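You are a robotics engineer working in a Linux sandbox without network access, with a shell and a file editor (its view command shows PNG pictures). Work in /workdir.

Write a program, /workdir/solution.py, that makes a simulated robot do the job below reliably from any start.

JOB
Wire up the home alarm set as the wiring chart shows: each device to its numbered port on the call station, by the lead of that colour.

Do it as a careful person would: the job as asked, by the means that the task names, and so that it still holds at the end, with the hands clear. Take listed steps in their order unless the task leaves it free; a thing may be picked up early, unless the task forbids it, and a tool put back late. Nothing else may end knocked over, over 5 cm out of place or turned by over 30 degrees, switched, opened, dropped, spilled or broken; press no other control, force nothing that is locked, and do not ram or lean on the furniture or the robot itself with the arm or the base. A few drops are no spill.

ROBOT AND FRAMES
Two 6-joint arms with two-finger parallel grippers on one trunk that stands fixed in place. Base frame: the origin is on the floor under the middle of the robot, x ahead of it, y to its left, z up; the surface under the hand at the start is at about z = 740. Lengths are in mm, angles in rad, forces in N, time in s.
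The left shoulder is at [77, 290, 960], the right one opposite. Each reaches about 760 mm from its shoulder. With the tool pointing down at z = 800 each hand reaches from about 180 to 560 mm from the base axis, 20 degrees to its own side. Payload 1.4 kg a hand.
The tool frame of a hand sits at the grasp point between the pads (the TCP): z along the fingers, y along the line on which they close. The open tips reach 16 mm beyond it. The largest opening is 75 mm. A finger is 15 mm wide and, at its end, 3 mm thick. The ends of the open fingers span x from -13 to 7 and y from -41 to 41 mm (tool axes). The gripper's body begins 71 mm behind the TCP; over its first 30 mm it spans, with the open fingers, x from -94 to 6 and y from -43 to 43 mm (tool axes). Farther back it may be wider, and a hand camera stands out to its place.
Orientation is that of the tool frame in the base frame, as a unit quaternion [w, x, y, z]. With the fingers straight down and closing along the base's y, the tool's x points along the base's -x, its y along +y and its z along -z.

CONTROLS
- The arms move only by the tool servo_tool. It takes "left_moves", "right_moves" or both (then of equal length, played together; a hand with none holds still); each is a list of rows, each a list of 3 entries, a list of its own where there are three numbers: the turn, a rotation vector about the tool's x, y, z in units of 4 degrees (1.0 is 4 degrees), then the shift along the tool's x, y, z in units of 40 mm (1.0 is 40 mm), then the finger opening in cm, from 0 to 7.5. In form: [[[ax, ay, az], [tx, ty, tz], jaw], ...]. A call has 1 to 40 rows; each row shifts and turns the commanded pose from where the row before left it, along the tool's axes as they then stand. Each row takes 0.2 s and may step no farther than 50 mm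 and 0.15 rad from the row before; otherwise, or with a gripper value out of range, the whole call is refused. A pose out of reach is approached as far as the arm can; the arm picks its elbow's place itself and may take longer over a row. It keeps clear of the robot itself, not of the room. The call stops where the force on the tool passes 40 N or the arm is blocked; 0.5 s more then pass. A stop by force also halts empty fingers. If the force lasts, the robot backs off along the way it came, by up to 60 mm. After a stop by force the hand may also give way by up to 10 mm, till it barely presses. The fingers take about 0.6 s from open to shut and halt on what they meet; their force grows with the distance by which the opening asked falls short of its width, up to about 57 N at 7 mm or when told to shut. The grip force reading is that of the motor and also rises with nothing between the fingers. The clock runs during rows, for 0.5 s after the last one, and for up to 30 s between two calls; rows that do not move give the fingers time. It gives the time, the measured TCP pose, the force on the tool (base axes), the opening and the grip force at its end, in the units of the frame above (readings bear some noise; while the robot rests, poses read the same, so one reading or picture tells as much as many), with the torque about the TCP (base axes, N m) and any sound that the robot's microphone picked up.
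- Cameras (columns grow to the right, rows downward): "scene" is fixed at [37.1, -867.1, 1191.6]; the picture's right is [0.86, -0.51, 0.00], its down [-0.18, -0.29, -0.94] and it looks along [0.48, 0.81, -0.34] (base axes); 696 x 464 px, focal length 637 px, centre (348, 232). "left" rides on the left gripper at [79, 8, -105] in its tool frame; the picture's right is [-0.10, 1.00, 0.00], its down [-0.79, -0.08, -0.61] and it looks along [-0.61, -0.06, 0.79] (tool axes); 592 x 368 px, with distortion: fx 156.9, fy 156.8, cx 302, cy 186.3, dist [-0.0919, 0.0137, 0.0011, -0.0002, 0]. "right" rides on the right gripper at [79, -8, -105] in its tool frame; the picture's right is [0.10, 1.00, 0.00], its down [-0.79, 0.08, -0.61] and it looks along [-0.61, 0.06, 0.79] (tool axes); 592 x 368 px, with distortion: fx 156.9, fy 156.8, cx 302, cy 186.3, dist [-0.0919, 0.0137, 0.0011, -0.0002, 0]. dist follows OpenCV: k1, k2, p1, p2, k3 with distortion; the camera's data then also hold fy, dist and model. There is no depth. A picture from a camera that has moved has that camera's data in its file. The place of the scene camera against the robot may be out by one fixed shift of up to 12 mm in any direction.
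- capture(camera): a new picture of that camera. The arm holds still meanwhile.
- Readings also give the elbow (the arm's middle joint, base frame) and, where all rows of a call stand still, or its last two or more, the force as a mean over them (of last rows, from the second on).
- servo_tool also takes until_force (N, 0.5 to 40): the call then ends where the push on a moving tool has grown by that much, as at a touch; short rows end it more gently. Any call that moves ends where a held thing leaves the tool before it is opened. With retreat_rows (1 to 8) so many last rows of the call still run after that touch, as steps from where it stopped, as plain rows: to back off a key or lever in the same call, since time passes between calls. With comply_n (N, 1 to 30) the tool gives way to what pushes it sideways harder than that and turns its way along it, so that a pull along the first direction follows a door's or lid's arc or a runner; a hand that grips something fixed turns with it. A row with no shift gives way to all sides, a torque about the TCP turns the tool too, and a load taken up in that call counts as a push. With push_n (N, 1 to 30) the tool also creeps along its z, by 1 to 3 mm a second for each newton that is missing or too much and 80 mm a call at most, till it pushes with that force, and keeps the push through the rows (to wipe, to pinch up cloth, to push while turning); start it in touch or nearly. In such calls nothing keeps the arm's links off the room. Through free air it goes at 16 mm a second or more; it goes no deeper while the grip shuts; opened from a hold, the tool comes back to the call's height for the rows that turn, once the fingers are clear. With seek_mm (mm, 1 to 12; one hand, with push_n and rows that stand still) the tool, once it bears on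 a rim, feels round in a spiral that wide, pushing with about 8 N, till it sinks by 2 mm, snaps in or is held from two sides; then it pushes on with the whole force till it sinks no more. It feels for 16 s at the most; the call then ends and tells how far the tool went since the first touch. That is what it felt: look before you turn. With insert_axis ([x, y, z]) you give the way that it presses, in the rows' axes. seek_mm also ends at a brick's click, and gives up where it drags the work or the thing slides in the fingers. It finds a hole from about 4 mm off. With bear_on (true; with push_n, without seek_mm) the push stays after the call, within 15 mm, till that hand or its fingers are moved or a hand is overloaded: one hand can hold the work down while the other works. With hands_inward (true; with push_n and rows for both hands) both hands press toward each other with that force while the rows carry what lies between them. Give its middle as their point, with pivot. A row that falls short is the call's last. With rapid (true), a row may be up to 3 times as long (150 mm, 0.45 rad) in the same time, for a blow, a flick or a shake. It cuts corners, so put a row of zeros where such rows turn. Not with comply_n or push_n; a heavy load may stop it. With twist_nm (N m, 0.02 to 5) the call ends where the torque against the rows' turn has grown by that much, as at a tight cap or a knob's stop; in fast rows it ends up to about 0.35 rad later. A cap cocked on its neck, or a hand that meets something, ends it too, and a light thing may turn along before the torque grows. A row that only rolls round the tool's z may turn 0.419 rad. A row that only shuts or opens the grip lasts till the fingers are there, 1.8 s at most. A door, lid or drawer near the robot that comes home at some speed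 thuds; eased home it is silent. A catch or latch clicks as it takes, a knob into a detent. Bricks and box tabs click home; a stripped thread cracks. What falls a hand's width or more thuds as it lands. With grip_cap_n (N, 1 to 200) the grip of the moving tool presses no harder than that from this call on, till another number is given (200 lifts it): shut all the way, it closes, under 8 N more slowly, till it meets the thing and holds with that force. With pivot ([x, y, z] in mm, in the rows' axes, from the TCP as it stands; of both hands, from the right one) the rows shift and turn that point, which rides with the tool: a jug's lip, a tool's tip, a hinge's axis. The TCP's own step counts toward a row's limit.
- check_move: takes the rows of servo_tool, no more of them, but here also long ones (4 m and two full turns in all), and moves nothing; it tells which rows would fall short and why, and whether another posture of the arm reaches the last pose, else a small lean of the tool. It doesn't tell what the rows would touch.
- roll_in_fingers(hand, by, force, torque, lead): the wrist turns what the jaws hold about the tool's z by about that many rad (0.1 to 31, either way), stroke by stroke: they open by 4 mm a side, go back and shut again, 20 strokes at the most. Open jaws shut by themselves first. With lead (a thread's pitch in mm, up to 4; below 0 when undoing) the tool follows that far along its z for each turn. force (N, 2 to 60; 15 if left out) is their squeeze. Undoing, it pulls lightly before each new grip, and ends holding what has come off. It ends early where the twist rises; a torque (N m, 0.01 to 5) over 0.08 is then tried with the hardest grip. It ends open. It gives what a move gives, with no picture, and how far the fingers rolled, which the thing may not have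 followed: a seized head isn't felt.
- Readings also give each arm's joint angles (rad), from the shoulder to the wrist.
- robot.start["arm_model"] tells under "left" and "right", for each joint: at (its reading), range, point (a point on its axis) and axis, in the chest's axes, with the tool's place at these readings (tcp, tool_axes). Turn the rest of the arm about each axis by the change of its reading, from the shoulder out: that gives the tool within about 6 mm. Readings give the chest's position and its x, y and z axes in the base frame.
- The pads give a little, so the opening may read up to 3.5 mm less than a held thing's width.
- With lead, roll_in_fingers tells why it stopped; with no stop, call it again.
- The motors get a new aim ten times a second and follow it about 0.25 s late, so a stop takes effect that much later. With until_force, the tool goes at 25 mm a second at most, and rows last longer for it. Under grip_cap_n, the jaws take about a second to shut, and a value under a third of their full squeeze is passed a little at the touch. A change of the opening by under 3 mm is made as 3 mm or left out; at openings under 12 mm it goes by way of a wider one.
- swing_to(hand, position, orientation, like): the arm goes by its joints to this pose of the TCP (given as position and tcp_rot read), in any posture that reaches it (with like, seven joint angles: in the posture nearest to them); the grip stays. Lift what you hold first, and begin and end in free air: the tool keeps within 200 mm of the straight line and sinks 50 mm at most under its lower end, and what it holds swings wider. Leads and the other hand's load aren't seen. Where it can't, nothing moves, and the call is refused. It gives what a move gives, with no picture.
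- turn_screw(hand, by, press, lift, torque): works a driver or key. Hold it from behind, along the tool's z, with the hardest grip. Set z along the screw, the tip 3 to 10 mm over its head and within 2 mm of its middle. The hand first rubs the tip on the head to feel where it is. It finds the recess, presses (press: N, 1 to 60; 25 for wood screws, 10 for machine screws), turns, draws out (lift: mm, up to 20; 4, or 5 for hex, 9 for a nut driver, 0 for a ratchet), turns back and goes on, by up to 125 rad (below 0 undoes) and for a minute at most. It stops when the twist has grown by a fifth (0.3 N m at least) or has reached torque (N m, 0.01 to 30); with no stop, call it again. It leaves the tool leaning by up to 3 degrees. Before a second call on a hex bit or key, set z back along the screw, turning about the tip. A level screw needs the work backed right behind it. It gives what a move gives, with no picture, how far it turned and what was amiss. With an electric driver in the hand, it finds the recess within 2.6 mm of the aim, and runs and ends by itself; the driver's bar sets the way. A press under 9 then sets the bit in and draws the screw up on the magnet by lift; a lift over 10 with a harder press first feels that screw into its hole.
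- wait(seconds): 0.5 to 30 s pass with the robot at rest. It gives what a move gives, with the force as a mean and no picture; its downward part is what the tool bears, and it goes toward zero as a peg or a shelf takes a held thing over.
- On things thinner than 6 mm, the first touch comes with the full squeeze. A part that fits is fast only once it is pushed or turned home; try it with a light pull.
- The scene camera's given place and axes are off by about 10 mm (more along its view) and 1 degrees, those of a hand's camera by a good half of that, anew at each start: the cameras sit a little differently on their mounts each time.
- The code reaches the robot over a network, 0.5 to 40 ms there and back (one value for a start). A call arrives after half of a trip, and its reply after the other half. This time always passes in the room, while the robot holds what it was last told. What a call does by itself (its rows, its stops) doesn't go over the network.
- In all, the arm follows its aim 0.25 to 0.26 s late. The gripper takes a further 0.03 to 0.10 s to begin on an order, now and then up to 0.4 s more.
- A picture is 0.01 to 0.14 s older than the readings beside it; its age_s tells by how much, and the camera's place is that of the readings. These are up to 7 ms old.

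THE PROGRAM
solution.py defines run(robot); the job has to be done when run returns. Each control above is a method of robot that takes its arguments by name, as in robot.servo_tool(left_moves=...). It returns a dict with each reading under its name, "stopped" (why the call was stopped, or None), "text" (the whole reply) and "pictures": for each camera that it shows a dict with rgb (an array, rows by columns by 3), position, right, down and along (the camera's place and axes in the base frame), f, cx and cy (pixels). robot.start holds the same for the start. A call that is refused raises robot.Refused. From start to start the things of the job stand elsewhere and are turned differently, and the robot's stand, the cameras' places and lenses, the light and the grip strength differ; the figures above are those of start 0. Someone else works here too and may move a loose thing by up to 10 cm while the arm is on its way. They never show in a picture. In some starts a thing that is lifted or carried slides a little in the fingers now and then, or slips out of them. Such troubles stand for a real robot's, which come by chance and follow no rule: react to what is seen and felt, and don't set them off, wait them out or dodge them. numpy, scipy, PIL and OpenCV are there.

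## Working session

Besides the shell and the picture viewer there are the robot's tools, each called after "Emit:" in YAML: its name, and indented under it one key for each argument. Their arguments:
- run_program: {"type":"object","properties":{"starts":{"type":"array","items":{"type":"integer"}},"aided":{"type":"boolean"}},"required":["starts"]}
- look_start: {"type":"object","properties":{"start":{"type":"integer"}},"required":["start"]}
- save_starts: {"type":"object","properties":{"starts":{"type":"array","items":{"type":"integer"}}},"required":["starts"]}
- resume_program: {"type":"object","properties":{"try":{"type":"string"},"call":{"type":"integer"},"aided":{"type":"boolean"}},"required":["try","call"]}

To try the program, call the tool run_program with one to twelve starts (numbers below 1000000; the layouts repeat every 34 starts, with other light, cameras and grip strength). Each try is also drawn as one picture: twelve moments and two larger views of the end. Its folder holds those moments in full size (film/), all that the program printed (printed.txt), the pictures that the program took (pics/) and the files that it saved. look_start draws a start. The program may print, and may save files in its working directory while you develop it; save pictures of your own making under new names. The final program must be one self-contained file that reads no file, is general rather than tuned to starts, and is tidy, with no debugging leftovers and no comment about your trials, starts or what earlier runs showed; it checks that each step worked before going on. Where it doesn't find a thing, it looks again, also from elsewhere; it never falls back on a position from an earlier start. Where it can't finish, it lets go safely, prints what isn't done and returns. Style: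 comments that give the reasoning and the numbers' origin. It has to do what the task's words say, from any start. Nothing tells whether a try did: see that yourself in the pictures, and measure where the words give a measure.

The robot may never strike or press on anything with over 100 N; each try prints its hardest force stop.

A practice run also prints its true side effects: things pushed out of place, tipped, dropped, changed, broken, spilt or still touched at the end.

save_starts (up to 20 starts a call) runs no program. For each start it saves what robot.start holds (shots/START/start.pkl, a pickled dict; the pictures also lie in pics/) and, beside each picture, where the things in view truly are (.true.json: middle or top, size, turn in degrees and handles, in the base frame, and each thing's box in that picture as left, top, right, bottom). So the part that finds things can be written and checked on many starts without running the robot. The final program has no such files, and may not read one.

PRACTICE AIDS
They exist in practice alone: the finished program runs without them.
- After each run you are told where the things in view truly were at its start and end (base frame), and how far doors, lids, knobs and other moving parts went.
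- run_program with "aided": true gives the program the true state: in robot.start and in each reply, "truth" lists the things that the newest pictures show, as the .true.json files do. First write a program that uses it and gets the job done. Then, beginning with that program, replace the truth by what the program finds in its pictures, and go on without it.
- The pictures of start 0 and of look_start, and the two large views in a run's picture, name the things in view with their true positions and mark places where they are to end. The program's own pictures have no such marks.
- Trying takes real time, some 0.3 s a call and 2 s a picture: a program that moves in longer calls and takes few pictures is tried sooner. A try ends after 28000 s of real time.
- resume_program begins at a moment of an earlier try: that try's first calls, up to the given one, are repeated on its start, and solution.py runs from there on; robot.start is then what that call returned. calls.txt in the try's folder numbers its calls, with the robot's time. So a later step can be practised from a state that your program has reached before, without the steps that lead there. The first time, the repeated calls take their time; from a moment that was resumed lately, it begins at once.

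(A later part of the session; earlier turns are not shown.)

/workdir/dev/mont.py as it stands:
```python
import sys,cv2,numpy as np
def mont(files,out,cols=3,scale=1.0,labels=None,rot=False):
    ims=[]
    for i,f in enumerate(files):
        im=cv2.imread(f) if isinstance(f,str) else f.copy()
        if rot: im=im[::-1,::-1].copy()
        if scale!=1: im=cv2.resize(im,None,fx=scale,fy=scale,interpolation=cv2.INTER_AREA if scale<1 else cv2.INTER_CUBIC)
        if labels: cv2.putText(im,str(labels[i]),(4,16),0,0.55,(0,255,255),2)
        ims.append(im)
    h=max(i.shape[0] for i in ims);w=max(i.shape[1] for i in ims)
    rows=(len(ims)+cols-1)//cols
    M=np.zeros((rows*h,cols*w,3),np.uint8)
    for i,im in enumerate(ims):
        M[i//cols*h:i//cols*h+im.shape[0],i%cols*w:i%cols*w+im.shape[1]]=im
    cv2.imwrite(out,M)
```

```bash
cd /workdir; cat src/25_room.py src/30_hand.py
```

```text
# ------------------------------------------------------------------ what the hands keep clear of

# Blocks on the table, as x from, x to, y from, y to and height.
BLOCKS = np.array([
    [0, 115, 207, 270, 96], [0, 115, 98, 207, 100], [0, 115, -98, 98, 74],  # door, smoke, station
    [0, 115, -178, -98, 123], [0, 115, -270, -178, 76],  # gas, help with its button
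    [105, 400, -345, 345, 90], [145, 400, -345, 345, 270],  # wherever the leaning chart may stand
    [-140, 400, -900, -505, 42], [140, 400, -900, -545, 270],  # the nebuliser's parts and chart
    [-300, 400, 560, 900, 40],  # things on the next table
], float)
LANE = -85.0  # x at which a hand passes before the board and the plugs in it


def gripper_points(jaw):
    """Points on the outline of the fingers, the body and the camera, in the tool's frame."""
    half = jaw / 2
    outline = np.array([[-94, 43, -101], [-94, 43, -50], [-58, half + 28, -38], [-34, half + 18, -19],
                        [-5, half + 3, 16], [7, half + 3, 16], [7, half + 33, -50], [7, 43, -101],
                        [70, 22, -91], [93, 22, -91], [93, 22, -119]])
    edge = np.vstack([np.linspace(a, b, 5) for a, b in zip(outline, outline[1:])])
    return np.vstack([edge * [1, side, 1] for side in (-1, 0, 1)])


def clearance(pose, jaw, blocks):
    """The distance between the gripper and the nearest block."""
    points = (pose[0] + gripper_points(jaw) @ pose[1].T)[:, None]
    low = np.c_[blocks[:, 0], blocks[:, 2], np.full(len(blocks), -100.0)]
    outside = np.maximum(np.maximum(low - points, points - blocks[:, [1, 3, 4]]), 0)
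    return np.linalg.norm(outside, axis=2).min()


# ------------------------------------------------------------------ one arm

class Trouble(Exception):
    """A step did not work; the message says how."""


class Hand:
    """An arm with its gripper and camera. Poses in and out are true ones, in the board's frame.

    The readings are off by degrees, so a Kalman filter learns from every picture of the
    board: the board's place, each joint's offset, the sag of the three joints that carry
    the weight, the camera's seat on the gripper, and a play that changes as joints move."""
    BOARD, OFFSET, SAG, SEAT, PLAY = slice(0, 4), slice(4, 10), slice(10, 13), slice(13, 19), slice(19, 25)
    PLAY_SPREAD = np.radians([0.15, 0.12, 0.12, 0.25, 0.25, 0.2])
    # How far (rad) friction keeps each joint behind its command, read off slow moves to and fro.
    FRICTION = np.array([0.0085, 0.021, 0.017, 0.02, 0.0135, 0.015])
    STIFFNESS = np.array([80.0, 80.0, 80.0, 10.0, 10.0, 10.0])  # N m for each rad of that lag

    def __init__(self, robot, side):
        self.robot, self.side = robot, side
        self.sign = 1 if side == "left" else -1
        self.chain = Chain(robot.start, side)
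        self.jaw = 75.0
        self.read(robot.start)
        self.command = self.q
        self.lead, self.touching = np.zeros(6), False
        self.blocks = BLOCKS
        picture = robot.start["pictures"][side]
        position, tool = self.chain.forward(self.q)[:2]
        axes = Rotation.from_matrix(np.array([picture[k] for k in ("right", "down", "along")]).T).as_matrix()
        self.seat = (picture["position"] - position) @ tool, tool.T @ axes
        # Until it is seen, the board is taken to be half a metre ahead, on the 740 mm table.
        self.state = np.r_[510.0, 0.0, 740.0, np.zeros(22)]
        self.spread = np.diag(np.r_[100, 150, 4, 0.2, np.radians([1, 0.8, 0.8, 2.5, 2.5, 2.5, 0.25, 0.25, 0.3]),
                                    [6.0] * 3, np.radians([0.6] * 3), self.PLAY_SPREAD] ** 2)
        self.q_seen = self.q

    # ---- where the hand is

    def read(self, reply):
        """Take a call's readings. The pose reads finer than the joints do, so solve for them."""
        w, x, y, z = reply[self.side + "_tcp_rot"]
        pose = np.array(reply[self.side + "_position"]), Rotation.from_quat([x, y, z, w]).as_matrix()
        self.q = self.chain.inverse(pose, np.array(reply[self.side + "_joint angles"])[Chain.JOINTS])[0]
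        self.width = reply[self.side + "_grip_width"]
        self.force = np.array(reply[self.side + "_force"])
        self.reply = reply

    def levers(self, q):
        """The hand's weight's lever about the three pitch joints, in dm from a middling posture."""
        position, tool, axes, points = self.chain.forward(q)
        weight = position + tool @ [-44, 0, -110]
        return -np.cross(axes[1:4], weight - points[1:4])[:, 2] / 100 - [3.5, 2.5, 0.5]

    def joint_error(self, levers, state):
        return state[self.OFFSET] + state[self.PLAY] + np.r_[0, state[self.SAG] * levers, 0, 0]

    def tool_at(self, q, state=None, levers=None):
        state = self.state if state is None else state
        levers = self.levers(q) if levers is None else levers
        position, tool = self.chain.forward(q + self.joint_error(levers, state))[:2]
        board = rot(UP * state[3])
        return (position - state[:3]) @ board, board.T @ tool

    def camera_on(self, pose, state=None):
        seat = (self.state if state is None else state)[self.SEAT]
        return pose[0] + pose[1] @ (self.seat[0] + seat[:3]), pose[1] @ rot(seat[3:]) @ self.seat[1]

    @property
    def pose(self):
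        return self.tool_at(self.q)

    def joints_for(self, pose, near):
        """The readings at which the tool truly has this pose, and whether it can."""
        board = rot(UP * self.state[3])
        error = self.joint_error(self.levers(near), self.state)
        q, reached = self.chain.inverse((board @ pose[0] + self.state[:3], board @ pose[1]), near + error)
        return q - self.joint_error(self.levers(q - error), self.state), reached

    # ---- learning from pictures

    def learn(self, view, marks, tips=(), noise=0.25):
        """The filter's state and spread after seeing [(point, pixel)] of board marks and of
        fingertips (tool frame). Iterated, with ever less weight on what does not fit."""
        levers = self.levers(self.q)
        seen = np.array([pixel for _, pixel in [*marks, *tips]]).ravel()

        def expected(state):
            position, tool = pose = self.tool_at(self.q, state, levers)
            points = [p for p, _ in marks] + [position + tool @ p for p, _ in tips]
            return view.project(np.array(points), self.camera_on(pose, state)).ravel()

        state, steps = self.state, np.sqrt(np.diag(self.spread)) * 1e-3
        for slack in (np.inf, np.inf, 4.0, 2.0, 2.0):
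            now = expected(state)
            jacobian = np.array([expected(state + step) - now for step in np.diag(steps)]).T / steps
            miss = np.linalg.norm((seen - now).reshape(-1, 2), axis=1).repeat(2)
            variance = np.diag(noise ** 2 + (miss / slack) ** 2 + (miss / slack) ** 4 / noise ** 2)
            gain = np.linalg.solve(jacobian @ self.spread @ jacobian.T + variance, jacobian @ self.spread).T
            state = self.state + gain @ (seen - now + jacobian @ (state - self.state))
        fitting = np.sum(np.linalg.norm((seen - expected(state)).reshape(-1, 2), axis=1) < 3 * noise)
        spread = self.spread - gain @ jacobian @ self.spread
        return state, (spread + spread.T) / 2, fitting

    def look(self, search=False):
        """Take a picture and learn from the board in it. view.marks is empty if it wasn't seen."""
        picture = self.robot.capture(camera=self.side)["pictures"][self.side]
        # The farther a joint has moved, the less is left of the play it had.
        kept = np.ones(len(self.state))
        kept[self.PLAY] = 0.9 * np.exp(-np.abs(self.q - self.q_seen) / 0.3)
        self.state, self.spread, self.q_seen = self.state * kept, self.spread * np.outer(kept, kept), self.q
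        self.spread[self.PLAY, self.PLAY] += np.diag(self.PLAY_SPREAD ** 2 * (1 - kept[self.PLAY] ** 2))
        view = View(picture, self.camera_on(self.pose))
        if search:
            names = search_board(view)
            if len(names) >= 5:
                self.lock_on(view, self.learn(view, names, noise=0.7)[0], (10, 5, 3), 8)
        elif not self.lock_on(view, self.state, (10, 5, 3), 3):
            self.lock_on(view, self.state, (28, 10, 5, 3), 5)
        view.pose = self.camera_on(self.pose)
        return view

    def lock_on(self, view, state, radii, least):
        """Match the marks within ever smaller radii, and keep what they teach if they agree."""
        for radius in radii:
            view.pose = self.camera_on(self.tool_at(self.q, state), state)
            marks = match_marks(view, radius)
            if len(marks) < 3:
                break
            state, spread, fitting = self.learn(view, marks)
            if radius < 10 and fitting >= max(least, 0.75 * len(marks)):
                self.state, self.spread, view.marks = state, spread, marks
                break
        return bool(view.marks)

    def learn_seat(self, view):
        """Fix the camera's seat from the two fingertips; tells whether both were seen."""
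        position, tool = self.pose
        # The corners of the 3 mm thick tips that are nearest to the camera.
        corners = [np.array([7.0, side * (self.width / 2 + 1.5), 16.0]) for side in (-1, 1)]
        tips = [(corner, find_tip(view, view.project(position + tool @ corner), 18)) for corner in corners]
        if any(pixel is None for _, pixel in tips):
            return False
        state, spread, fitting = self.learn(view, [], tips, noise=0.4)
        if fitting == 2:
            self.state, self.spread = state, spread
        return fitting == 2

    # ---- moving

    def send(self, commands, jaw=None, **options):
        """Play joint commands as rows, in as many calls as it takes. False if a call was stopped."""
        self.jaw = self.jaw if jaw is None else jaw
        rows, last = [], self.chain.forward(self.command)[:2]
        for q in commands:
            for pose in between(last, self.chain.forward(q)[:2], 48.0, 0.145):
                turn, shift = rot_vector(last[1].T @ pose[1]), (pose[0] - last[0]) @ last[1]
                rows.append([(np.degrees(turn) / 4).tolist(), (shift / 40).tolist(), self.jaw / 10])
                last = pose
            self.lead = np.clip(self.lead + q - self.command, -self.FRICTION, self.FRICTION)
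            self.command = q
        fell_short = False
        for first in range(0, len(rows), 40):
            self.read(self.robot.servo_tool(**{self.side + "_moves": rows[first:first + 40]}, **options))
            fell_short |= "out of reach" in self.reply["text"]
            if self.reply["stopped"]:
                self.command, self.lead = self.q, np.zeros(6)  # a stop takes the command back to the tool
                return False
        if fell_short:
            self.relax()  # the robot's command is no longer the one reckoned here
        return True

    def follow(self, path, jaw=None):
        """Move the joints along a path of readings. Each joint's command leads it by the friction,
        in the direction it is to go, so that it doesn't stop short. What else lies between command
        and reading is kept over short ways, unless it comes from touching something."""
        rest = np.clip(self.command - self.q - self.lead, -0.012, 0.012) * (not self.touching)
        lead, last, commands = self.lead, self.q, []
        for q in path:
            lead = np.clip(lead + 12 * (q - last), -self.FRICTION, self.FRICTION)
            fading = np.exp(-np.abs(q - self.q).max() / 0.6)
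            commands.append(np.clip(q + lead + fading * rest, self.chain.low, self.chain.high))
            last = q
        return self.send(commands + commands[-1:], jaw)

    def plan(self, poses, step):
        """Readings along straight lines through poses; None if one of them is out of reach."""
        path, last = [self.q], self.pose
        for target in poses:
            for pose in between(last, target, step):
                q, reached = self.joints_for(pose, path[-1])
                path.append(q)
            if not reached:
                return None
            last = target
        return path

    def move(self, *poses, jaw=None, step=25.0, touching=False):
        """Go through poses by straight lines. `touching`: it may end against something."""
        path = self.plan(poses, step)
        if path is None:
            raise Trouble(f"the {self.side} hand cannot reach {np.round(poses[-1][0])}")
        arrived, self.touching = self.follow(path[1:], jaw), touching
        if not arrived or np.linalg.norm(self.pose[0] - poses[-1][0]) > 30:
            raise Trouble(f"the {self.side} hand did not get to its place ({self.reply['stopped']})")

    def travel(self, target, *beyond, jaw=None, step=30.0):
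        """Go to a pose by the first way that is clear: straight, along the lane, or over the top.
        The poses `beyond` it are added unchecked."""
        start, opening = self.pose, max(self.width, jaw or 0)
        room = max(0, min(17, *(clearance(pose, opening, self.blocks) for pose in (start, target))) - 2)
        for x, z in ((np.inf, 0), (LANE, 0), (np.inf, 160), (LANE, 160)):
            way = [(np.array([min(p[0], x), p[1], max(p[2], z)]), tool) for p, tool in (start, target)]
            way = [pose for pose, end in zip(way, (start, target)) if np.any(pose[0] != end[0])] + [target]
            path = self.plan(way, 20.0)
            if path and all(clearance(self.tool_at(q), opening, self.blocks) > room for q in path[1:]):
                return self.move(*way, *beyond, jaw=jaw, step=step)
        raise Trouble(f"the {self.side} hand has no clear way to {np.round(target[0])}")

    def can_hold(self, pose, jaw):
        """Whether a pose is clear of things and in reach, with 15 mm to spare for corrections."""
        shifted = [(pose[0] + shift, pose[1]) for shift in ([15, 0, 0], [-15, 0, 45])]
        return clearance(pose, jaw, self.blocks) > 8 and all(self.joints_for(p, self.q)[1] for p in shifted)

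    def shift(self, by, **options):
        position, tool = self.pose
        self.move((position + by, tool), **options)

    def loaded(self, pose, point, force):
        """The command at which the hand keeps a pose while a point of it (tool frame) exerts a force."""
        q = self.joints_for(pose, self.q)[0]
        position, tool, axes, points = self.chain.forward(q)
        torques = np.cross(axes, position + tool @ point - points) @ (rot(UP * self.state[3]) @ force) / 1000
        return q + torques / self.STIFFNESS

    def tool_way(self, way, command):
        """A direction in the axes that the rows have at a command."""
        return (rot(UP * self.state[3]) @ way @ self.chain.forward(command)[1]).tolist()

    def grip(self, jaw):
        self.send([self.command] * 4, jaw)

    def relax(self):
        """Set the command to where the tool is, so that it presses on nothing."""
        position, tool = self.chain.forward(self.q)[:2]
        x, y, z, w = Rotation.from_matrix(tool).as_quat()
        self.command, self.lead = self.q, np.zeros(6)
        self.read(self.robot.swing_to(hand=self.side, position=position.tolist(), orientation=[w, x, y, z]))
```

```bash
cd /workdir; cat src/40_leads.py
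```

```text
# ------------------------------------------------------------------ the leads

# Hue (degrees), tolerance and saturation of each lead, with the table taken as grey.
# Yellow's tolerance is narrow because wood lies at hues up to 35.
COLOURS = {"red": (2, 13, 0.66), "yellow": (46, 11, 0.68), "green": (130, 40, 0.52), "blue": (225, 25, 0.6)}

# A plug along its axis, from the middle of its round body: the cord's sleeve behind, the pin ahead.
BODY_RADIUS, BODY_HALF, SLEEVE, PIN, CORD_RADIUS = 6.0, 14.0, 10.0, 14.0, 2.0


class Plug:
    def __init__(self, middle, heading, pitch=0.0):
        self.middle, self.heading, self.pitch = np.array(middle, float), wrap(heading), pitch

    @property
    def axis(self):
        return np.cos(np.radians(self.pitch)) * ahead(self.heading) + np.sin(np.radians(self.pitch)) * UP

    def at(self, along):
        return self.middle + along * self.axis


def tint(view, colour):
    """Per pixel: how much of a lead's colour it has (in proportion to the share that the lead
    covers), and how pure that is (1 on the lead, whatever the shade)."""
    if colour not in view.tints:
        x, y = np.mgrid[-200:-10:8.0, -300:300:8.0]
        points = np.stack([x, y + np.clip(view.pose[0][1], -250, 150), 0 * x], -1)
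        table = view.sample(view.rgb, points)[view.shows(view.project(points))]
        if len(table) < 50:
            table = view.rgb[:len(view.rgb) // 2].reshape(-1, 3)
        white = np.median(table[table.min(1) >= np.percentile(table.min(1), 40)], 0)
        # The window's light is bluer than the lamp's, so white may differ by a tenth from place to place.
        local = (cv2.medianBlur(np.uint8(view.rgb), 41) + 1.0) / white
        local = np.clip(local / local.mean(2, keepdims=True), 0.9, 1.1)
        image = cv2.GaussianBlur(np.float32(view.rgb / white / local), (0, 0), 0.5)
        hue, saturation, value = cv2.split(cv2.cvtColor(image, cv2.COLOR_RGB2HSV))
        wanted, tolerance, full = COLOURS[colour]
        amount = saturation * value * np.clip(2.5 - 2.5 * np.abs(wrap(hue - wanted)) / tolerance, 0, 1)
        view.tints[colour] = amount, np.clip(amount / np.maximum(value, 0.3) / full, 0, 1)
    return view.tints[colour]


def table_grid(step, z):
    x, y = np.mgrid[-250:340:step, -515:560:step]
    return np.stack([x, y, np.full_like(x, z)], -1)


def likeness(view, colour, middles, axes):
    """How well plugs with these middles and axes (n by 3) explain the picture, up to 1: a body
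    of the lead's colour, bare beside and before it, and the thinner sleeve behind it."""
    across = np.cross(axes, middles - view.pose[0])
    across /= np.linalg.norm(across, axis=1)[:, None]

    def purity(along, aside):
        along, aside = (np.ravel(a)[:, None] for a in np.meshgrid(along, aside))
        points = middles[:, None] + along * axes[:, None] + aside * across[:, None]
        return view.sample(tint(view, colour)[1], points)

    body = np.sort(purity([-10, -3, 3, 10], [-3, 3]), 1)[:, :7].mean(1)
    left, right = purity([-10, 0, 10], [11]).mean(1), purity([-10, 0, 10], [-11]).mean(1)
    # Seen at a slant, the body's ends cover more of the line that it lies on.
    sight = middles - view.pose[0]
    sight /= np.linalg.norm(sight, axis=1)[:, None]
    cosine = np.abs(np.sum(sight * axes, 1))
    cover = (BODY_RADIUS * cosine / np.sqrt(1.001 - cosine ** 2))[:, None] * axes
    middles = middles + cover
    before = purity([19, 23], [-2, 2]).mean(1)
    middles = middles - 2 * cover
    sleeve, bare = purity([-19, -23], [0]).mean(1), purity([-21], [-7, 7]).mean(1)
    return (body - 0.6 * np.minimum(left, right) - 0.25 * np.maximum(left, right)
            - 0.4 * before - 0.3 * bare - 0.5 * np.maximum(0, 0.75 * body - sleeve))


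def find_plugs(view, colour, near=None):
    """Plugs of a colour that lie on the table, the likeliest first; with `near`, only
    those within 25 mm of that point."""
    grid = table_grid(2.5, BODY_RADIUS)
    usable = np.linalg.norm(grid - view.pose[0], axis=2) < 2.6 * view.pose[0][2] + 60
    usable &= (grid[..., 0] < -8) | (np.abs(grid[..., 1]) > 270)  # not on the board
    if near is not None:
        usable &= np.linalg.norm(grid - near, axis=2) < 25
    thick = cv2.erode(view.sample(tint(view, colour)[1], grid), np.ones((3, 3)))
    spots = grid[usable & (thick > 0.4)]
    spots = spots[::1 + len(spots) // 2000]
    if not len(spots):
        return []
    headings = np.arange(0, 360, 12.0)
    scores = np.array([likeness(view, colour, spots, np.tile(ahead(h), (len(spots), 1))) for h in headings])
    plugs = []
    while scores.max() > 0.3 and len(plugs) < 4:
        turn, spot = np.unravel_index(scores.argmax(), scores.shape)
        plug = fit_plug([view], colour, Plug(spots[spot], headings[turn]), np.diag([4, 4, 0, 10, 0]))
        plug.score = likeness(view, colour, plug.middle[None], plug.axis[None])[0]
        offset = spots - plug.middle
        scores[:, (np.abs(offset @ plug.axis) < 26) & (np.abs(np.cross(offset, plug.axis)[:, 2]) < 9)] = 0
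        scores[:, np.linalg.norm(spots - spots[spot], axis=1) < 6] = 0
        if plug.score > 0.4:
            plugs.append(plug)
    return sorted(plugs, key=lambda plug: -plug.score)


def outline_distance(view, plug, pixels, back, front):
    """How far pixels lie outside the outline of a cone on the plug's axis, whose ends
    are given as (place along the axis, radius)."""
    across = ahead(plug.heading + 90)
    angles = np.linspace(0, 2 * np.pi, 20, endpoint=False)[:, None]
    ring = 1.01 * (np.cos(angles) * across + np.sin(angles) * np.cross(plug.axis, across))
    corners = view.project(np.vstack([plug.at(along) + radius * ring for along, radius in (back, front)]))
    corners = corners[cv2.convexHull(corners.astype(np.float32), returnPoints=False).ravel()]
    edges = np.roll(corners, -1, 0) - corners
    normals = edges[:, ::-1] * [1, -1] / (np.linalg.norm(edges, axis=1)[:, None] + 1e-9)
    return (pixels @ normals.T - np.sum(corners * normals, 1)).max(1)


def fit_plug(views, colour, guess, doubts):
    """Shift and turn a plug till its outline fits the pictures. Each row of `doubts` is a way in
    which the guess may be off, by about that much: x, y, z, heading and pitch."""
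    doubts = np.array([row for row in doubts if np.any(row)], float)
    body = (-BODY_HALF, BODY_RADIUS), (BODY_HALF, BODY_RADIUS)
    back = (-BODY_HALF, BODY_RADIUS), (0.05 - BODY_HALF, BODY_RADIUS)
    sleeve = (-BODY_HALF - SLEEVE, 3.4), (-BODY_HALF, 3.8)
    cord = (-BODY_HALF - SLEEVE - 12, 4.0), (-BODY_HALF - SLEEVE, 2.5)

    def changed(amounts):
        change = amounts @ doubts
        return Plug(guess.middle + change[:3], guess.heading + change[3], guess.pitch + change[4])

    def misfit(amounts):
        plug, parts = changed(amounts), [amounts]
        for view, pixels, seen in patches:
            on_body, on_back, on_sleeve = (ndtr(-outline_distance(view, plug, pixels, *part))
                                           for part in (body, back, sleeve))
            covered = np.maximum(on_body, on_sleeve)
            # The light may change evenly across the plug, and its back and sleeve have their own shades.
            facing = plug.axis @ (plug.middle - view.pose[0]) > 0
            shades = np.c_[covered[:, None] * np.c_[np.ones(len(pixels)), (pixels - pixels.mean(0)) / 10],
                           facing * on_back * (1 - on_sleeve), on_sleeve]
            shades, usual = np.vstack([shades, 0.5 * np.eye(5)]), np.r_[seen, 0.5, 0, 0, -0.15, 0]
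            parts.append((shades @ np.linalg.lstsq(shades, usual, rcond=None)[0] - usual) / 0.2)
        return np.concatenate(parts)

    amounts = np.zeros(len(doubts))
    for _ in range(2):
        plug, patches = changed(amounts), []
        for view in views:
            middle = np.rint(view.project(plug.middle)).astype(int)
            pixels = np.mgrid[-45:46, -45:46].reshape(2, -1).T + middle
            pixels = pixels[view.shows(pixels, 0)]
            distance = outline_distance(view, plug, pixels, *body)
            keep = (distance < 4) & (outline_distance(view, plug, pixels, *cord) > 1)
            pixels, distance = pixels[keep], distance[keep]
            seen = tint(view, colour)[0][pixels[:, 1], pixels[:, 0]]
            if np.sum(distance < 0) > 10:
                patches.append((view, pixels, seen / max(np.percentile(seen[distance < 0], 70), 0.05)))
        amounts = least_squares(misfit, amounts, loss="soft_l1", x_scale=0.3, max_nfev=15, ftol=1e-3).x
    return changed(amounts)


def purity_at(views, colour, points):
    """The purest that a colour shows at a grid of points in any of the views."""
    return np.max([view.sample(tint(view, colour)[1], points) for view in views], 0)


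def trace_cord(views, colour, plug):
    """Points 5 mm apart from the plug's middle along its cord, as far as that shows and to the
    lead's middle at most. A beam search keeps the ways with most colour and least bending."""
    paths = np.array([[plug.at(-along) for along in range(0, 30, 5)]])
    paths[0, -1, 2] = CORD_RADIUS
    headings, scores = np.radians([plug.heading + 180]), np.zeros(1)
    turns = np.radians([-24, -14, -6, 0, 6, 14, 24])
    for _ in range(32):
        angles = headings[:, None] + turns
        points = paths[:, -1:] + 5 * np.stack([np.cos(angles), np.sin(angles), 0 * angles], -1)
        totals = (scores[:, None] + purity_at(views, colour, points) - 2 * turns ** 2).ravel()
        points, angles, order = points.reshape(-1, 3), angles.ravel(), np.argsort(-totals)
        alike = np.rint(np.c_[points[order, :2] / 1.5, angles[order] / 0.15])
        kept = order[np.sort(np.unique(alike, axis=0, return_index=True)[1])[:150]]
        paths = np.concatenate([paths[kept // len(turns)], points[kept, None]], 1)
        headings, scores = angles[kept], totals[kept]
    shown = np.cumsum(purity_at(views, colour, paths[:1])[0] - 0.25)
    return paths[0, :shown.argmax() + 1]
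```

```bash
cd /workdir; cat src/50_job.py
```

```text
# ------------------------------------------------------------------ the job

# The wiring chart, with the hand on whose side each lead and its sockets are.
WIRING = [("left", "red", "smoke", "port 1"), ("left", "green", "door", "port 2"),
          ("right", "yellow", "gas", "port 4"), ("right", "blue", "help", "port 3")]

# At this tilt the gripper's nose clears the gas alarm, and the camera still clears the table.
TILT = 45.0
LEVEL = tool_axes(0, TILT)
FORWARD = ahead(0)
JAW = 30.0  # the opening round a plug: 9 mm to spare a side, and clear of the next plug


def pose_at(x, y, z, heading, tilt):
    return np.array([x, y, z], float), tool_axes(heading, tilt)


def grasp_pose(plug, z):
    """The fingers take the back of the body, so that they stay clear of the socket's face."""
    return pose_at(*plug.at(-13)[:2], z, plug.heading, TILT)


def cluttered(views, colour, point, heading, own_width):
    """Whether another cord or plug lies where the fingers come down round a point."""
    along, aside = np.mgrid[-12:13:2.0, -20:21:2.0]
    points = np.r_[point[:2], 3] + along[..., None] * ahead(heading) + aside[..., None] * ahead(heading + 90)
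    return any(np.sum((purity_at(views, other, points) > 0.4) & (np.abs(aside) >= own_width * (other == colour))) > 3
               for other in COLOURS)


class Fitter:
    """One hand and the sockets that it has filled."""

    def __init__(self, robot, side):
        self.hand = Hand(robot, side)
        self.filled = {}

    def pose(self, x, y, z, heading, tilt):
        """A pose given for the left hand, mirrored for the right one."""
        return pose_at(x, self.hand.sign * y, z, self.hand.sign * heading, tilt)

    def park(self):
        position, tool = self.pose(-200, 380, 230, 0, 10)
        self.hand.travel((position - [0, self.hand.state[1], 0], tool), step=40)

    def find_board(self):
        """Find the board, then look at it from several postures, so that the joints' errors show."""
        hand = self.hand
        for place in ((-140, 70, 125, 0, 40), (-170, 20, 140, 0, 35), (-150, 150, 150, -15, 30), (-130, 0, 110, 5, 45)):
            hand.move(self.pose(*place), jaw=40, step=40)
            if hand.look(search=True).marks:
                break
        else:
            raise Trouble(f"the {hand.side} hand's camera does not find the alarm set")
        for place in ((-100, 50, 95, 15, 45), (-130, 190, 110, -25, 35)):
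            hand.move(self.pose(*place), step=40)
            hand.look()
        for place in ((-170, 100, 90, -10, 5), (-150, 30, 80, 0, 5), (-160, 180, 80, -20, 0)):
            hand.move(self.pose(*place), step=40)
            if hand.learn_seat(hand.look()):
                break
        dbg('board', hand.side, hand.state[:3], np.degrees(hand.state[3]), hand.state[13:16])

    # ---- finding a lead

    def survey(self, colour):
        """The lead's loose plugs, the inner one first, and the views that were taken."""
        seated = [[-BODY_HALF, SOCKETS[socket], SOCKET_Z] for socket, c in self.filled.items() if c == colour]
        views, found, plugs = [], [], []
        for place in ((-110, 280, 130, 0, 0), (10, 380, 150, 0, 15), (-125, 130, 120, 0, 0),
                      (-70, 390, 120, 10, 5), (60, 420, 110, 0, 25), (-150, 240, 100, 15, 0)):
            if not self.hand.can_hold(self.pose(*place), 75):
                continue
            self.hand.travel(self.pose(*place), jaw=75, step=40)
            view = self.hand.look()
            views.append(view)
            for plug in find_plugs(view, colour):
                if all(np.linalg.norm(view.project(plug.middle) - view.project(np.array(s))) > 12 for s in seated):
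                    plug.view = view
                    found.append(plug)
            plugs = []
            for plug in sorted(found, key=lambda plug: -plug.score):
                plug.cord = trace_cord(views, colour, plug)
                if len(plug.cord) > 12 and all(np.linalg.norm(plug.middle - p.middle) > 12 for p in plugs):
                    plugs.append(plug)
            sure = [plug for plug in plugs if plug.score > 0.6][:2 - len(seated)]
            if len(sure) == 2 - len(seated) or sure and len(views) > 1:
                plugs = sure
                break
        dbg('survey', colour, len(views), [(p.middle[:2].round(), round(p.heading), round(float(p.score), 2), len(p.cord)) for p in plugs])
        if not plugs:
            raise Trouble(f"no loose {colour} plug is in sight")
        return sorted(plugs[:2 - len(seated)], key=lambda plug: self.hand.sign * plug.middle[1]), views

    def handy(self, colour, plug, views):
        """Whether a plug can be taken as it lies, for a socket."""
        return (abs(plug.heading) < 100 and self.hand.can_hold(grasp_pose(plug, 18), JAW)
                and not cluttered(views, colour, plug.at(-7), plug.heading, 11))

    # ---- taking hold

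    def close_on(self, position, tool):
        """Lower the open fingers onto the table and shut them there. Pressing would jam them."""
        hand = self.hand
        hand.move((np.r_[position[:2], 28], tool), step=10)
        hand.look()
        hand.move((np.r_[position[:2], 16], tool), step=4, touching=True)
        hand.shift(0.8 * UP, touching=True)
        hand.grip(0)
        dbg('closed', hand.width, hand.pose[0] - np.r_[position[:2], 0], hand.force)

    def pick(self, colour, plug):
        """Take a plug from the table. Returns where it is in the hand's level frame."""
        hand = self.hand
        hand.travel(grasp_pose(plug, 90), grasp_pose(plug, 55), jaw=JAW)
        view = hand.look()
        again = find_plugs(view, colour, plug.middle)
        dbg('hover', len(view.marks), [((p.middle - plug.middle)[:2], round(wrap(p.heading - plug.heading)), round(float(p.score), 2)) for p in again])
        if not again or np.linalg.norm(again[0].middle - plug.middle) > 12 or abs(wrap(again[0].heading - plug.heading)) > 15:
            raise Trouble(f"the {colour} plug is no longer where it was seen")
        plug = fit_plug([plug.view, view], colour, plug, np.diag([4, 4, 0, 10, 0]))
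        self.close_on(*grasp_pose(plug, 0))
        if not 8 < hand.width < 13:
            raise Trouble(f"the fingers missed the {colour} plug")
        hand.look()
        position, tool = hand.pose
        frame = tool @ LEVEL.T
        middle = (plug.middle - position) @ frame * [1, 0, 1]
        held = Plug(middle, 0, np.degrees(np.arcsin((plug.axis @ frame)[2])))
        dbg('held', held.middle, held.pitch)
        hand.shift(65 * UP, step=15)
        return held

    def tow(self, colour, plug, views):
        """Drag a lead by its cord till this plug lies on free table before the board, pointing at it."""
        hand = self.hand
        tied = [SOCKETS[socket] for socket, c in self.filled.items() if c == colour]
        # A loose lead is taken near its middle, so that both plugs follow.
        best = 8 if tied else 25
        choices = [(abs(k - best) + tilt / 5 + abs(skew) / 8, k, tilt, skew) for k in range(1, len(plug.cord) - 1, 2)
                   for tilt in (10, 25, 42) for skew in (0, -20, 20, 180)]
        for _, k, tilt, skew in sorted(choices):
            way = plug.cord[k - 1] - plug.cord[k + 1]
            heading = np.degrees(np.arctan2(way[1], way[0]))
            tool = tool_axes(heading + skew, tilt)
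            position = np.r_[(plug.cord[k] - tool @ [7 if tilt > 15 else 3, 0, 16])[:2], 18]
            if hand.can_hold((position, tool), JAW) and not cluttered(views, colour, plug.cord[k], heading + skew, 11 if k < 7 else 8):
                break
        else:
            raise Trouble(f"the {colour} lead cannot be taken anywhere")
        turn = rot(UP * np.radians(-plug.heading))
        others = [other for other in COLOURS if other != colour]
        x, y = np.mgrid[-120:-30:3.0, -60:60:3.0]

        def cost(spot):
            crowd = sum(np.sum(purity_at(views, other, np.stack([x, y + spot, 0 * x], -1)) > 0.4) for other in others)
            return 5 * crowd + abs(spot - (tied[0] + hand.sign * 80 if tied else hand.sign * 330))

        spots = tied[0] + hand.sign * np.arange(-120, 130, 20) if tied else hand.sign * np.arange(230, 400, 20)
        spot = np.array([-75, min(spots, key=cost), BODY_RADIUS])
        # The plug's twin lies beside it: it is the lead's middle that goes to the spot.
        goal = spot + turn @ (position - plug.middle)
        if not tied:
            goal[1] = spot[1] + turn[1] @ (position - plug.cord[-1])
        goal[0] = max(goal[0], -215, 285 - hand.state[0])  # nearer, the arm would meet the robot's trunk
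        dbg('tow', colour, k, tilt, skew, position, goal)
        hand.travel((position + 70 * UP, tool), (position + 37 * UP, tool), jaw=JAW)
        view = hand.look()
        across = np.arange(-12, 12.1, 1.0)[:, None] * ahead(heading + 90)
        shown = purity_at([view], colour, plug.cord[k - 1:k + 2] + across[:, None]).mean(1)
        dbg('cord', shown.max(), np.average(across, 0, shown ** 4 + 1e-9))
        if shown.max() < 0.4:
            raise Trouble(f"the {colour} cord is no longer where it was seen")
        self.close_on(position + np.average(across, 0, shown ** 4), tool)
        hand.look()  # DEV
        hand.shift(30 * UP, step=10)
        end = turn @ tool_axes(heading + skew, min(tilt, 15))
        hand.travel((goal + [25, 0, 30], end), (goal + 5 * UP, end), step=12)
        hand.look()  # DEV
        hand.grip(JAW)
        hand.shift(55 * UP, step=15)

    # ---- plugging in

    def sunk(self, socket, held, depth, up=0.0):
        """The pose at which the held plug is level, with its pin that deep in a socket."""
        tool = tool_axes(0, TILT - held.pitch)
        return np.array([depth, SOCKETS[socket], SOCKET_Z + up]) - tool @ (held.at(BODY_HALF + PIN) @ LEVEL), tool

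    def tip(self, socket, held):
        position, tool = self.hand.pose
        return position + tool @ (held.at(BODY_HALF + PIN) @ LEVEL) - [0, SOCKETS[socket], SOCKET_Z]

    def pressing(self, socket, held, depth, force):
        return self.hand.loaded(self.sunk(socket, held, depth), held.middle @ LEVEL, force * FORWARD)

    def enter(self, colour, socket, held):
        """Bring the pin into a socket, up to its catch."""
        hand = self.hand
        hand.travel(self.sunk(socket, held, -45, 45), self.sunk(socket, held, -22, 2), step=22)
        # The soft wrist lets a pin that meets the face slide down it, so it is aimed a little high.
        for up, steps in ((1.5, (-14, -8, -3)), (4, (-7, -3)), (-1, (-7, -3))):
            for depth in steps:
                hand.look()
                dbg('tip', self.tip(socket, held), hand.width)
                hand.move(self.sunk(socket, held, depth, up), step=3)
                dbg('tip  ctl', self.tip(socket, held) - [depth, 0, up])
            hand.look()
            dbg('tip', self.tip(socket, held))
            hand.move(self.sunk(socket, held, 6, up), step=2.5, touching=True)
            dbg('tip', self.tip(socket, held), hand.force)
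            commands = [self.pressing(socket, held, 6 + force / 4, force) for force in (2, 4, 6, 8, 10, 12)]
            hand.send(list(np.repeat(commands, 2, 0)))
            dbg('tip', self.tip(socket, held), hand.force)
            # Under 12 N the readings show about 3 mm that the pin has not gone; the catch is 7 mm in.
            if self.tip(socket, held)[0] > 6:
                return
            dbg('MISS')
            hand.relax()
            hand.move(self.sunk(socket, held, -12, up), step=5)
        raise Trouble(f"the {colour} plug does not go into the {socket} socket")

    def push_home(self, socket, held):
        """Push, harder each time, till the plug snaps in; then let it go."""
        hand = self.hand
        for force in (22, 24.5, 27):
            command = self.pressing(socket, held, 11, force)
            ramp = list(np.linspace(hand.command, command, 6)[1:])
            hand.send(ramp + [command] * 8, push_n=force, bear_on=True, insert_axis=hand.tool_way(FORWARD, command))
            snapped = "snap" in hand.reply.get("heard", "")
            dbg('pushed', force, self.tip(socket, held), hand.force, snapped)
            hand.relax()
            dbg('relaxed', self.tip(socket, held), hand.force)
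            if snapped:
                break
        hand.grip(JAW)
        hand.shift([-15, 0, 45], step=12)

    def regrip(self, socket, gap):
        """Take hold of a plug that stands proud of its socket."""
        hand, held = self.hand, Plug([13, 0, -12.5], 0)
        hand.travel(self.sunk(socket, held, PIN - gap - 15, 45), self.sunk(socket, held, PIN - gap - 5, 15), jaw=JAW)
        hand.look()
        hand.move(self.sunk(socket, held, PIN - gap), step=4)
        hand.grip(0)
        if not 8 < hand.width < 13:
            raise Trouble(f"the fingers missed the plug in the {socket} socket")
        return held

    def gap(self, colour, socket):
        """How much bare pin shows between a plug and its socket; None if no plug is there."""
        y = SOCKETS[socket]
        self.hand.travel(pose_at(-60, y + 45 * self.hand.sign, 95, -25 * self.hand.sign, 25), jaw=75)
        view = self.hand.look()
        guess = Plug([-BODY_HALF - 3, y, SOCKET_Z], 0)
        across = np.cross(guess.middle - view.pose[0], FORWARD)
        plug = fit_plug([view], colour, guess, [[6, 0, 0, 0, 0], [*across / np.linalg.norm(across), 0, 0]])
        score = likeness(view, colour, plug.middle[None], plug.axis[None])[0]
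        dbg('gap', socket, plug.middle - [-BODY_HALF, y, SOCKET_Z], score, len(view.marks))
        return -BODY_HALF - plug.middle[0] if score > 0.35 else None

    def let_go(self):
        """After any trouble: stop pressing, lay down what is held, and rise."""
        hand = self.hand
        hand.relax()
        position, tool = hand.pose
        if hand.jaw == 0 and hand.width > 1 and position[2] > 25:
            x = min(position[0], LANE) if abs(position[1]) < 300 else position[0]
            hand.move((np.r_[x, position[1:]], tool), (np.array([x - 10, position[1], 24]), tool), step=12, touching=True)
        hand.grip(max(hand.jaw, JAW))
        hand.shift(max(0, 85 - hand.pose[0][2]) * UP, step=15)

    def fetch(self, colour):
        """Take one of a lead's loose plugs, towing the lead first if it lies badly."""
        for _ in range(4):
            plugs, views = self.survey(colour)
            handy = [plug for plug in plugs if self.handy(colour, plug, views)]
            # From farther back, the lead's other end would be drawn round the board's corner.
            if handy and (colour in self.filled.values() or max(plug.middle[0] for plug in plugs) < 25):
                return self.pick(colour, handy[0])
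            self.tow(colour, plugs[0], views)
        raise Trouble(f"the {colour} lead does not come to lie where a plug can be taken")

    def connect(self, colour, socket):
        """See to it that a plug of this colour is fully home in the socket."""
        tried = socket in self.filled
        for _ in range(8):
            try:
                gap = self.gap(colour, socket) if tried else None
                self.filled.pop(socket, None)
                if gap is not None:
                    self.filled[socket] = colour
                self.hand.blocks = np.vstack([BLOCKS, *([-40, 0, SOCKETS[s] - 7, SOCKETS[s] + 7, 41] for s in self.filled)])
                if gap is None:
                    held, tried = self.fetch(colour), True
                    self.enter(colour, socket, held)
                elif gap > 2.8:
                    held = self.regrip(socket, gap)
                else:
                    return True
                self.push_home(socket, held)
            except Trouble as trouble:
                print(f"{trouble}; trying again")
                dbg('TROUBLE', trouble)
                self.let_go()
        return False


def run(robot):
    fitters = {side: Fitter(robot, side) for side in ("left", "right")}
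    fitters["right"].park()
    for side, fitter in fitters.items():
        fitter.find_board()
        for hand, colour, *sockets in WIRING:
            for socket in sockets if hand == side else ():
                fitter.connect(colour, socket)
        fitter.park()
    print("filled:", [len(fitter.filled) for fitter in fitters.values()])
```

```bash
cd /workdir; cat build.py; ls dev exp runs | head -150; cat dev/sum.py dev/m.py dev/replay.py
```

```text
import sys,glob
mode=sys.argv[1] if len(sys.argv)>1 else 'dev'
files=sorted(glob.glob('/workdir/src/*.py'))
src=''.join(open(f).read() for f in files)
if mode=='final':
    src=''.join(l for l in src.splitlines(True) if not l.lstrip().startswith('dbg(') and not l.rstrip().endswith('# DEV'))
else:
    for f in sys.argv[2:]: src+='\n\n'+open(f).read()
    src+=open('/workdir/dev/harness.py').read()
compile(src,'solution.py','exec')
open('/workdir/solution.py','w').write(src)
print(len(src.splitlines()),'lines')
dev:
ALL.pkl
GAP.pkl
LAG.pkl
SV.pkl
V.pkl
V2.pkl
V3.pkl
ba.py
base.py
boot.py
col.py
geo.py
harness.py
kinfit.py
kinfit2.py
lag.py
lagfit.py
lay.py
laydraw.py
m.py
mkviews.py
mont.py
plot.py
replay.py
sum.py
t_box.py
t_cal.py
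t_cord.py
t_find.py
t_gap.py
t_gap2.py
t_held.py
t_noise.py
t_plug.py
t_pur.py
t_stiff.py
t_touch.py
t_track.py
tips.py
top.py

exp:
common.py
e1.py
e2.py
e3.py
e4.py
e5.py
e6.py

runs:
002_start1
004_start0
005_start0
005_start13
005_start6
006_start0
006_start13
006_start6
007_start13
008_start0
009_start0
009_start6
010_start6
011_start6
012_start0
012_start1
012_start10
012_start11
012_start2
012_start3
012_start4
012_start5
012_start6
012_start7
012_start8
012_start9
013_start12
013_start13
013_start14
013_start15
013_start16
013_start17
013_start18
013_start19
013_start2
013_start20
013_start21
013_start3
014_start0
014_start2
015_start2
016_start10
016_start19
016_start2
016_start21
016_start4
016_start8
import sys,glob,re,pickle;import numpy as np
ALL=pickle.load(open('/workdir/dev/ALL.pkl','rb'))
n=int(sys.argv[1]);C=[];T=[]
for d in sorted(glob.glob('/workdir/runs/%03d_*'%n),key=lambda d:int(d.split('start')[1])):
    try:t=open(d+'/dbg.txt').read()
    except: print(d,'no dbg');continue
    ev=[]
    for l in t.splitlines():
        m=re.match(r'\[(\d+)\]\s+(.*)',l)
        if not m: ev+=[l[-150:]] if "Error" in l or "Trouble:" in l else [];continue
        k,b=m.groups()
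        if b.startswith('tow'): ev.append(f'{k}:tow {b.split()[1][0]}')
        elif b.startswith('MISS'): ev.append(f'{k}:MISS')
        elif b.startswith('TROUBLE'): ev.append(f'{k}:<{b[8:]}>')
        elif b.startswith('pushed'): ev.append('S' if b.endswith('True') else f'{k}:nosnap')
        elif b.startswith('gap'):
            g=-float(b.split('[')[1].split()[0])
            if g>2 or float(b.split(']')[1].split()[0])<0.6: ev.append(f'{k}:gap{g:.1f}/{b.split("]")[1].split()[0]}')
        elif b.startswith('!') and 'None' not in b[:22]: ev.append(f'{k}:stop({"blocked" if "blocked" in b else "force" if "force" in b else b[:90]})')
        elif b.startswith('!') and 'thud' in b: ev.append(f'{k}:thud')
        elif b.startswith('tip  ctl'): C.append([float(x) for x in b.split('[')[1].strip(' ]').split()])
        elif b.startswith('cpu'): ev.append(f'({k} calls)')
    seen={};ev=[e for e in ev if "<" not in e or seen.setdefault(e.split(":",1)[1],[]).append(1) or len(seen[e.split(":",1)[1]])<3];print(d.split("start")[1]+":",*ev)
if C: C=np.array(C);print('ctl mean',C.mean(0).round(1),'sd',C.std(0).round(1),'max',np.abs(C).max(0))
import sys,glob,os;sys.path.insert(0,'/workdir/dev')
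from mont import *
def picfiles(run):
    calls=[int(l.split()[0]) for l in open(run+'/calls.txt') if l.split()[-1]=='capture']
    fs=[f for f in sorted(glob.glob(run+'/pics/*.png'),key=lambda f:int(os.path.basename(f).split('_')[0])) if not os.path.basename(f).startswith('000')]
    return dict(zip(calls[len(calls)-len(fs):],fs))
if __name__=='__main__':
    # m.py cols f|h|c run:start calls... [run:start calls...]
    cols=int(sys.argv[1]);crop=sys.argv[2];cs=[]
    if os.path.exists('/workdir/view/m.png'):os.remove('/workdir/view/m.png')
    for a in sys.argv[3:]:
        if ':' in a: s=a.split(':')[1];P=picfiles('/workdir/runs/%03d_start%s'%(int(a.split(':')[0]),s))
        elif '-' in a: lo,hi=map(int,a.split('-'));cs+=[(s,c,P[c]) for c in P if lo<=c<=hi]
        else: c=max(c for c in P if c<=int(a));cs.append((s,c,P[c]))
    ims=[]
    for s,c,f in cs:
        im=cv2.imread(f)
        if 'scene' not in f:
            im=im[::-1,::-1]
            if crop=='c': im=cv2.resize(im[140:250,225:355],None,fx=2.3,fy=2.3,interpolation=cv2.INTER_CUBIC)
        if crop=='h': im=cv2.resize(im[60:,40:-40],None,fx=0.7,fy=0.7,interpolation=cv2.INTER_AREA)
        ims.append(np.ascontiguousarray(im))
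    mont(ims,'/workdir/view/m.png',cols,1.0,[f'{s}:{c}' for s,c,f in cs])
import sys,glob,pickle,types,time
import numpy as np
np.set_printoptions(suppress=True,linewidth=200,precision=2)
def load(upto='99'):
    m=types.ModuleType('sol')
    src=''.join(open(f).read() for f in sorted(glob.glob('/workdir/src/*.py')) if f.split('/')[-1]<upto)
    exec(compile(src,'sol','exec'),m.__dict__);return m
class Fake:
    def __init__(s,start): s.start=start
    def capture(s,camera): return dict(pictures={camera:s.pic})
import cv2
def loadrun(n,s):
    sys.path.insert(0,'/workdir/dev')
    from m import picfiles
    run='/workdir/runs/%03d_start%d'%(n,s);D=pickle.load(open(run+'/log.pkl','rb'));P=picfiles(run)
    num=0;last=D['start']
    for e in D['log']:
        num+=1;e['num']=num
        if e['name']=='capture': e['file']=P.get(num);e['last']=last;e['cam']=e['kw']['camera']
        elif 'r' in e and 'left_position' in e['r']: last=e['r']
    return D
def pic(e):
    p=dict(e['r']['pictures'][e['cam']]);p['rgb']=cv2.imread(e['file'])[...,::-1].copy();return p
def looks(S,D,side,seat=2):
    rb=Fake(D['start']);H=S.Hand(rb,side);found=False;k=0
    for e in D['log']:
        if e['name']=='capture' and e['cam']==side:
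            H.read(e['last']);rb.pic=pic(e);H.before=H.pose;v=H.look(not found);found|=bool(v.marks);v.e=e
            if k==seat+1: H.seat_ok=H.learn_seat(v)
            k+=1
            yield H,v
```

View /workdir/start0/pics/000_scene.png

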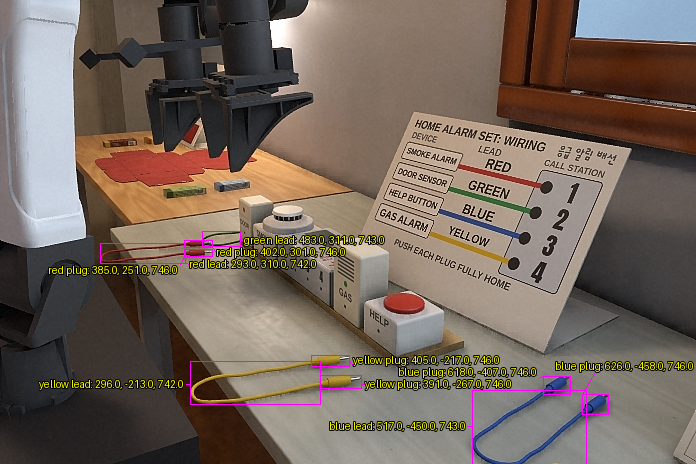

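```bash
cd /workdir; cat dev/laydraw.py dev/harness.py dev/t_box.py dev/t_find.py; ls shots | head -50; ls view
```

```text
import sys,glob,json,os;sys.path.insert(0,'dev')
from replay import *
from mont import mont
ims=[];labs=[];ALL={}
for i in range(34):
    T={}
    for j in (i,i+34):
        for c in ['scene','left','right']:
            f=f'shots/{j}/pics/000_{c}.true.json'
            if os.path.exists(f):
                for t in json.load(open(f))['things']: T[(t['name'],tuple(t['centre']))]=t
    for n in (12,13):
        f='runs/%03d_start%d/log.pkl'%(n,i)
        if os.path.exists(f):
            for e in pickle.load(open(f,'rb'))['log']:
                for t in (e.get('r') or {}).get('truth') or []: T[(t['name'],tuple(t['centre']))]=t
    B=None
    for (n,c),t in T.items():
        if n=='medicine cup':B=np.array(c[:2])+[105,540]
        if n=='chestnut bar' and B is None:B=np.array(c[:2])-[20,680]
    if B is None: print(i,'no board');B=np.array([475,0])
    ALL[i]=(B,T)
    k=0.24;im=np.full((150,310,3),235,np.uint8)
    def px(p): return (int(145-k*(p[1]-B[1])),int(85-k*(p[0]-B[0])))
    cv2.rectangle(im,px(B+[0,270]),px(B+[115,-270]),(60,110,150),-1);cv2.line(im,px(B+[-225,700]),px(B+[-225,-700]),(0,0,0))
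    for (n,c),t in T.items():
        col={'red':(0,0,255),'gre':(0,160,0),'blu':(255,0,0),'yel':(0,190,220)}.get(n[:3])
        if n.endswith('plug'):
            a=np.radians(t['yaw']+90);d=np.array([np.cos(a),np.sin(a)]);c=np.array(c[:2]);cv2.line(im,px(c+26*d),px(c-26*d),col,3)
        elif n.endswith('lead'): cv2.polylines(im,[np.array([px(p) for p in t['corners']])],True,col,1)
        elif n=='wiring chart':
            a=np.radians(t['yaw']);d=np.array([np.cos(a),np.sin(a)]);c=np.array(c[:2])-[95,0];cv2.line(im,px(c+210*d),px(c-210*d),(90,90,90),2)
        elif n in('medicine cup','mist baffle','air filter'): cv2.circle(im,px(c),6,(120,120,120),1)
    cv2.putText(im,f'{i} {B[0]:.0f},{B[1]:.0f}',(100,145),0,0.45,(0,0,0),1);ims.append(im[:,:300]);im[:,0]=0
mont(ims,'view/m.png',5);pickle.dump(ALL,open('dev/ALL.pkl','wb'))


# ------------------------------------------------------------------ DEV harness
import pickle, time, traceback
np.set_printoptions(suppress=True, linewidth=200, precision=1)
LOG = []
DBG = open('dbg.txt', 'w')
def dbg(*a):
    print(f"[{len(LOG)}]", *[round(float(x), 2) if isinstance(x, (float, np.floating)) else x for x in a], file=DBG, flush=True)

class Proxy:
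    def __init__(s, robot):
        s.robot, s.start, s.Refused = robot, robot.start, robot.Refused
    def __getattr__(s, name):
        def call(**kw):
            e = dict(name=name, kw=kw); LOG.append(e)
            try:
                r = getattr(s.robot, name)(**kw)
            except s.Refused as x:
                e['refused'] = str(x); raise
            e['r'] = {k: v for k, v in r.items() if k != 'pictures'}
            e['r']['pictures'] = {c: {k: v for k, v in p.items() if k != 'rgb'} for c, p in (r.get('pictures') or {}).items()}
            if r.get('stopped') or 'heard' in r.get('text', '') or 'click' in r.get('text', '') or 'thud' in r.get('text', ''):
                dbg('  !', name, r.get('stopped'), '|', ' '.join(l for l in r['text'].split('\n') if not l.startswith(('left', 'right', 'chest', 'time', 'stopped'))))
            return r
        return call

_run = run
def run(robot):
    t = time.process_time()
    try:
        _run(Proxy(robot))
    except Exception:
        dbg(traceback.format_exc()); print('CRASH', traceback.format_exc().splitlines()[-1])
    finally:
        dbg('cpu', round(time.process_time() - t))
        pickle.dump(dict(start=robot.start, log=LOG, extra=globals().get('EXTRA')), open('log.pkl', 'wb'))
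import sys;sys.path.insert(0,'dev')
from replay import *
from mont import mont
S=load('45');ims=[]
BX=eval(sys.argv[1])
for n,s,side,num in ((16,19,'left',67),(16,19,'left',69),(16,4,'right',278),(13,2,'right',30)):
    D=loadrun(n,s)
    for H,v in looks(S,D,side):
        if v.e['num']==num:break
    im=cv2.resize(np.uint8(v.rgb)[...,::-1],None,fx=4,fy=4,interpolation=cv2.INTER_CUBIC)
    for x0,x1,y0,y1,h in BX:
        C=np.array([[x,y,z] for x in(x0,x1) for y in(y0,y1) for z in(13*(h>13),h)],float)
        for i in range(8):
            for j in range(i):
                if bin(i^j).count('1')==1:
                    P=v.project(np.linspace(C[i],C[j],12));P=P[P[:,0]>-900]
                    if len(P)>1:cv2.polylines(im,[np.int32(P*4+1.5)],False,(255,255,0),1)
    c=np.int32(v.project(np.array([40,230*H.sign,40]))*4);x=np.clip(c[0]-300,0,None);y=np.clip(c[1]-220,0,None)
    ims.append(im[y:y+440,x:x+600][::-1,::-1].copy())
mont(ims,'view/m.png',2)
import sys;sys.path.insert(0,'dev')
from replay import *
S=load('45');O=pickle.load(open('dev/SV.pkl','rb'));sc=[]
def mk(d):
    v=S.View.__new__(S.View);v.__dict__.update(d);v.rgb=np.float32(v.rgb);v.tints={};return v
for s,side,V,T in O:
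    V=[mk(V[4]),mk(V[-1])]
    for c in (('red','green') if side=='left' else ('yellow','blue')):
        F=[p for v in V for p in S.find_plugs(v,c)];used=set()
        for cc,pos,h in T:
            if cc!=c:continue
            M=[p for p in F if np.linalg.norm(p.middle[:2]-pos[:2])<20 and abs(S.wrap(p.heading-h))<25];used|=set(map(id,M))
            if not M: print('miss',s,c,pos[:2].round())
            else:
                sc.append(max(p.score for p in M))
                if sc[-1]<0.55:print('low',s,c,pos[:2].round(),round(sc[-1],2))
        for p in F:
            if id(p) not in used: print('false',s,c,p.middle[:2].round(),round(p.heading),round(p.score,2),len(S.trace_cord(V,c,p)))
print(len(sc),np.percentile(sc,[5,25,50]))
0
1
10
11
12
13
14
15
16
17
18
19
2
20
21
22
23
24
25
26
27
28
29
3
30
31
32
33
34
35
36
37
38
39
4
5
6
7
8
9
m.png
m0.png
m1.png
```

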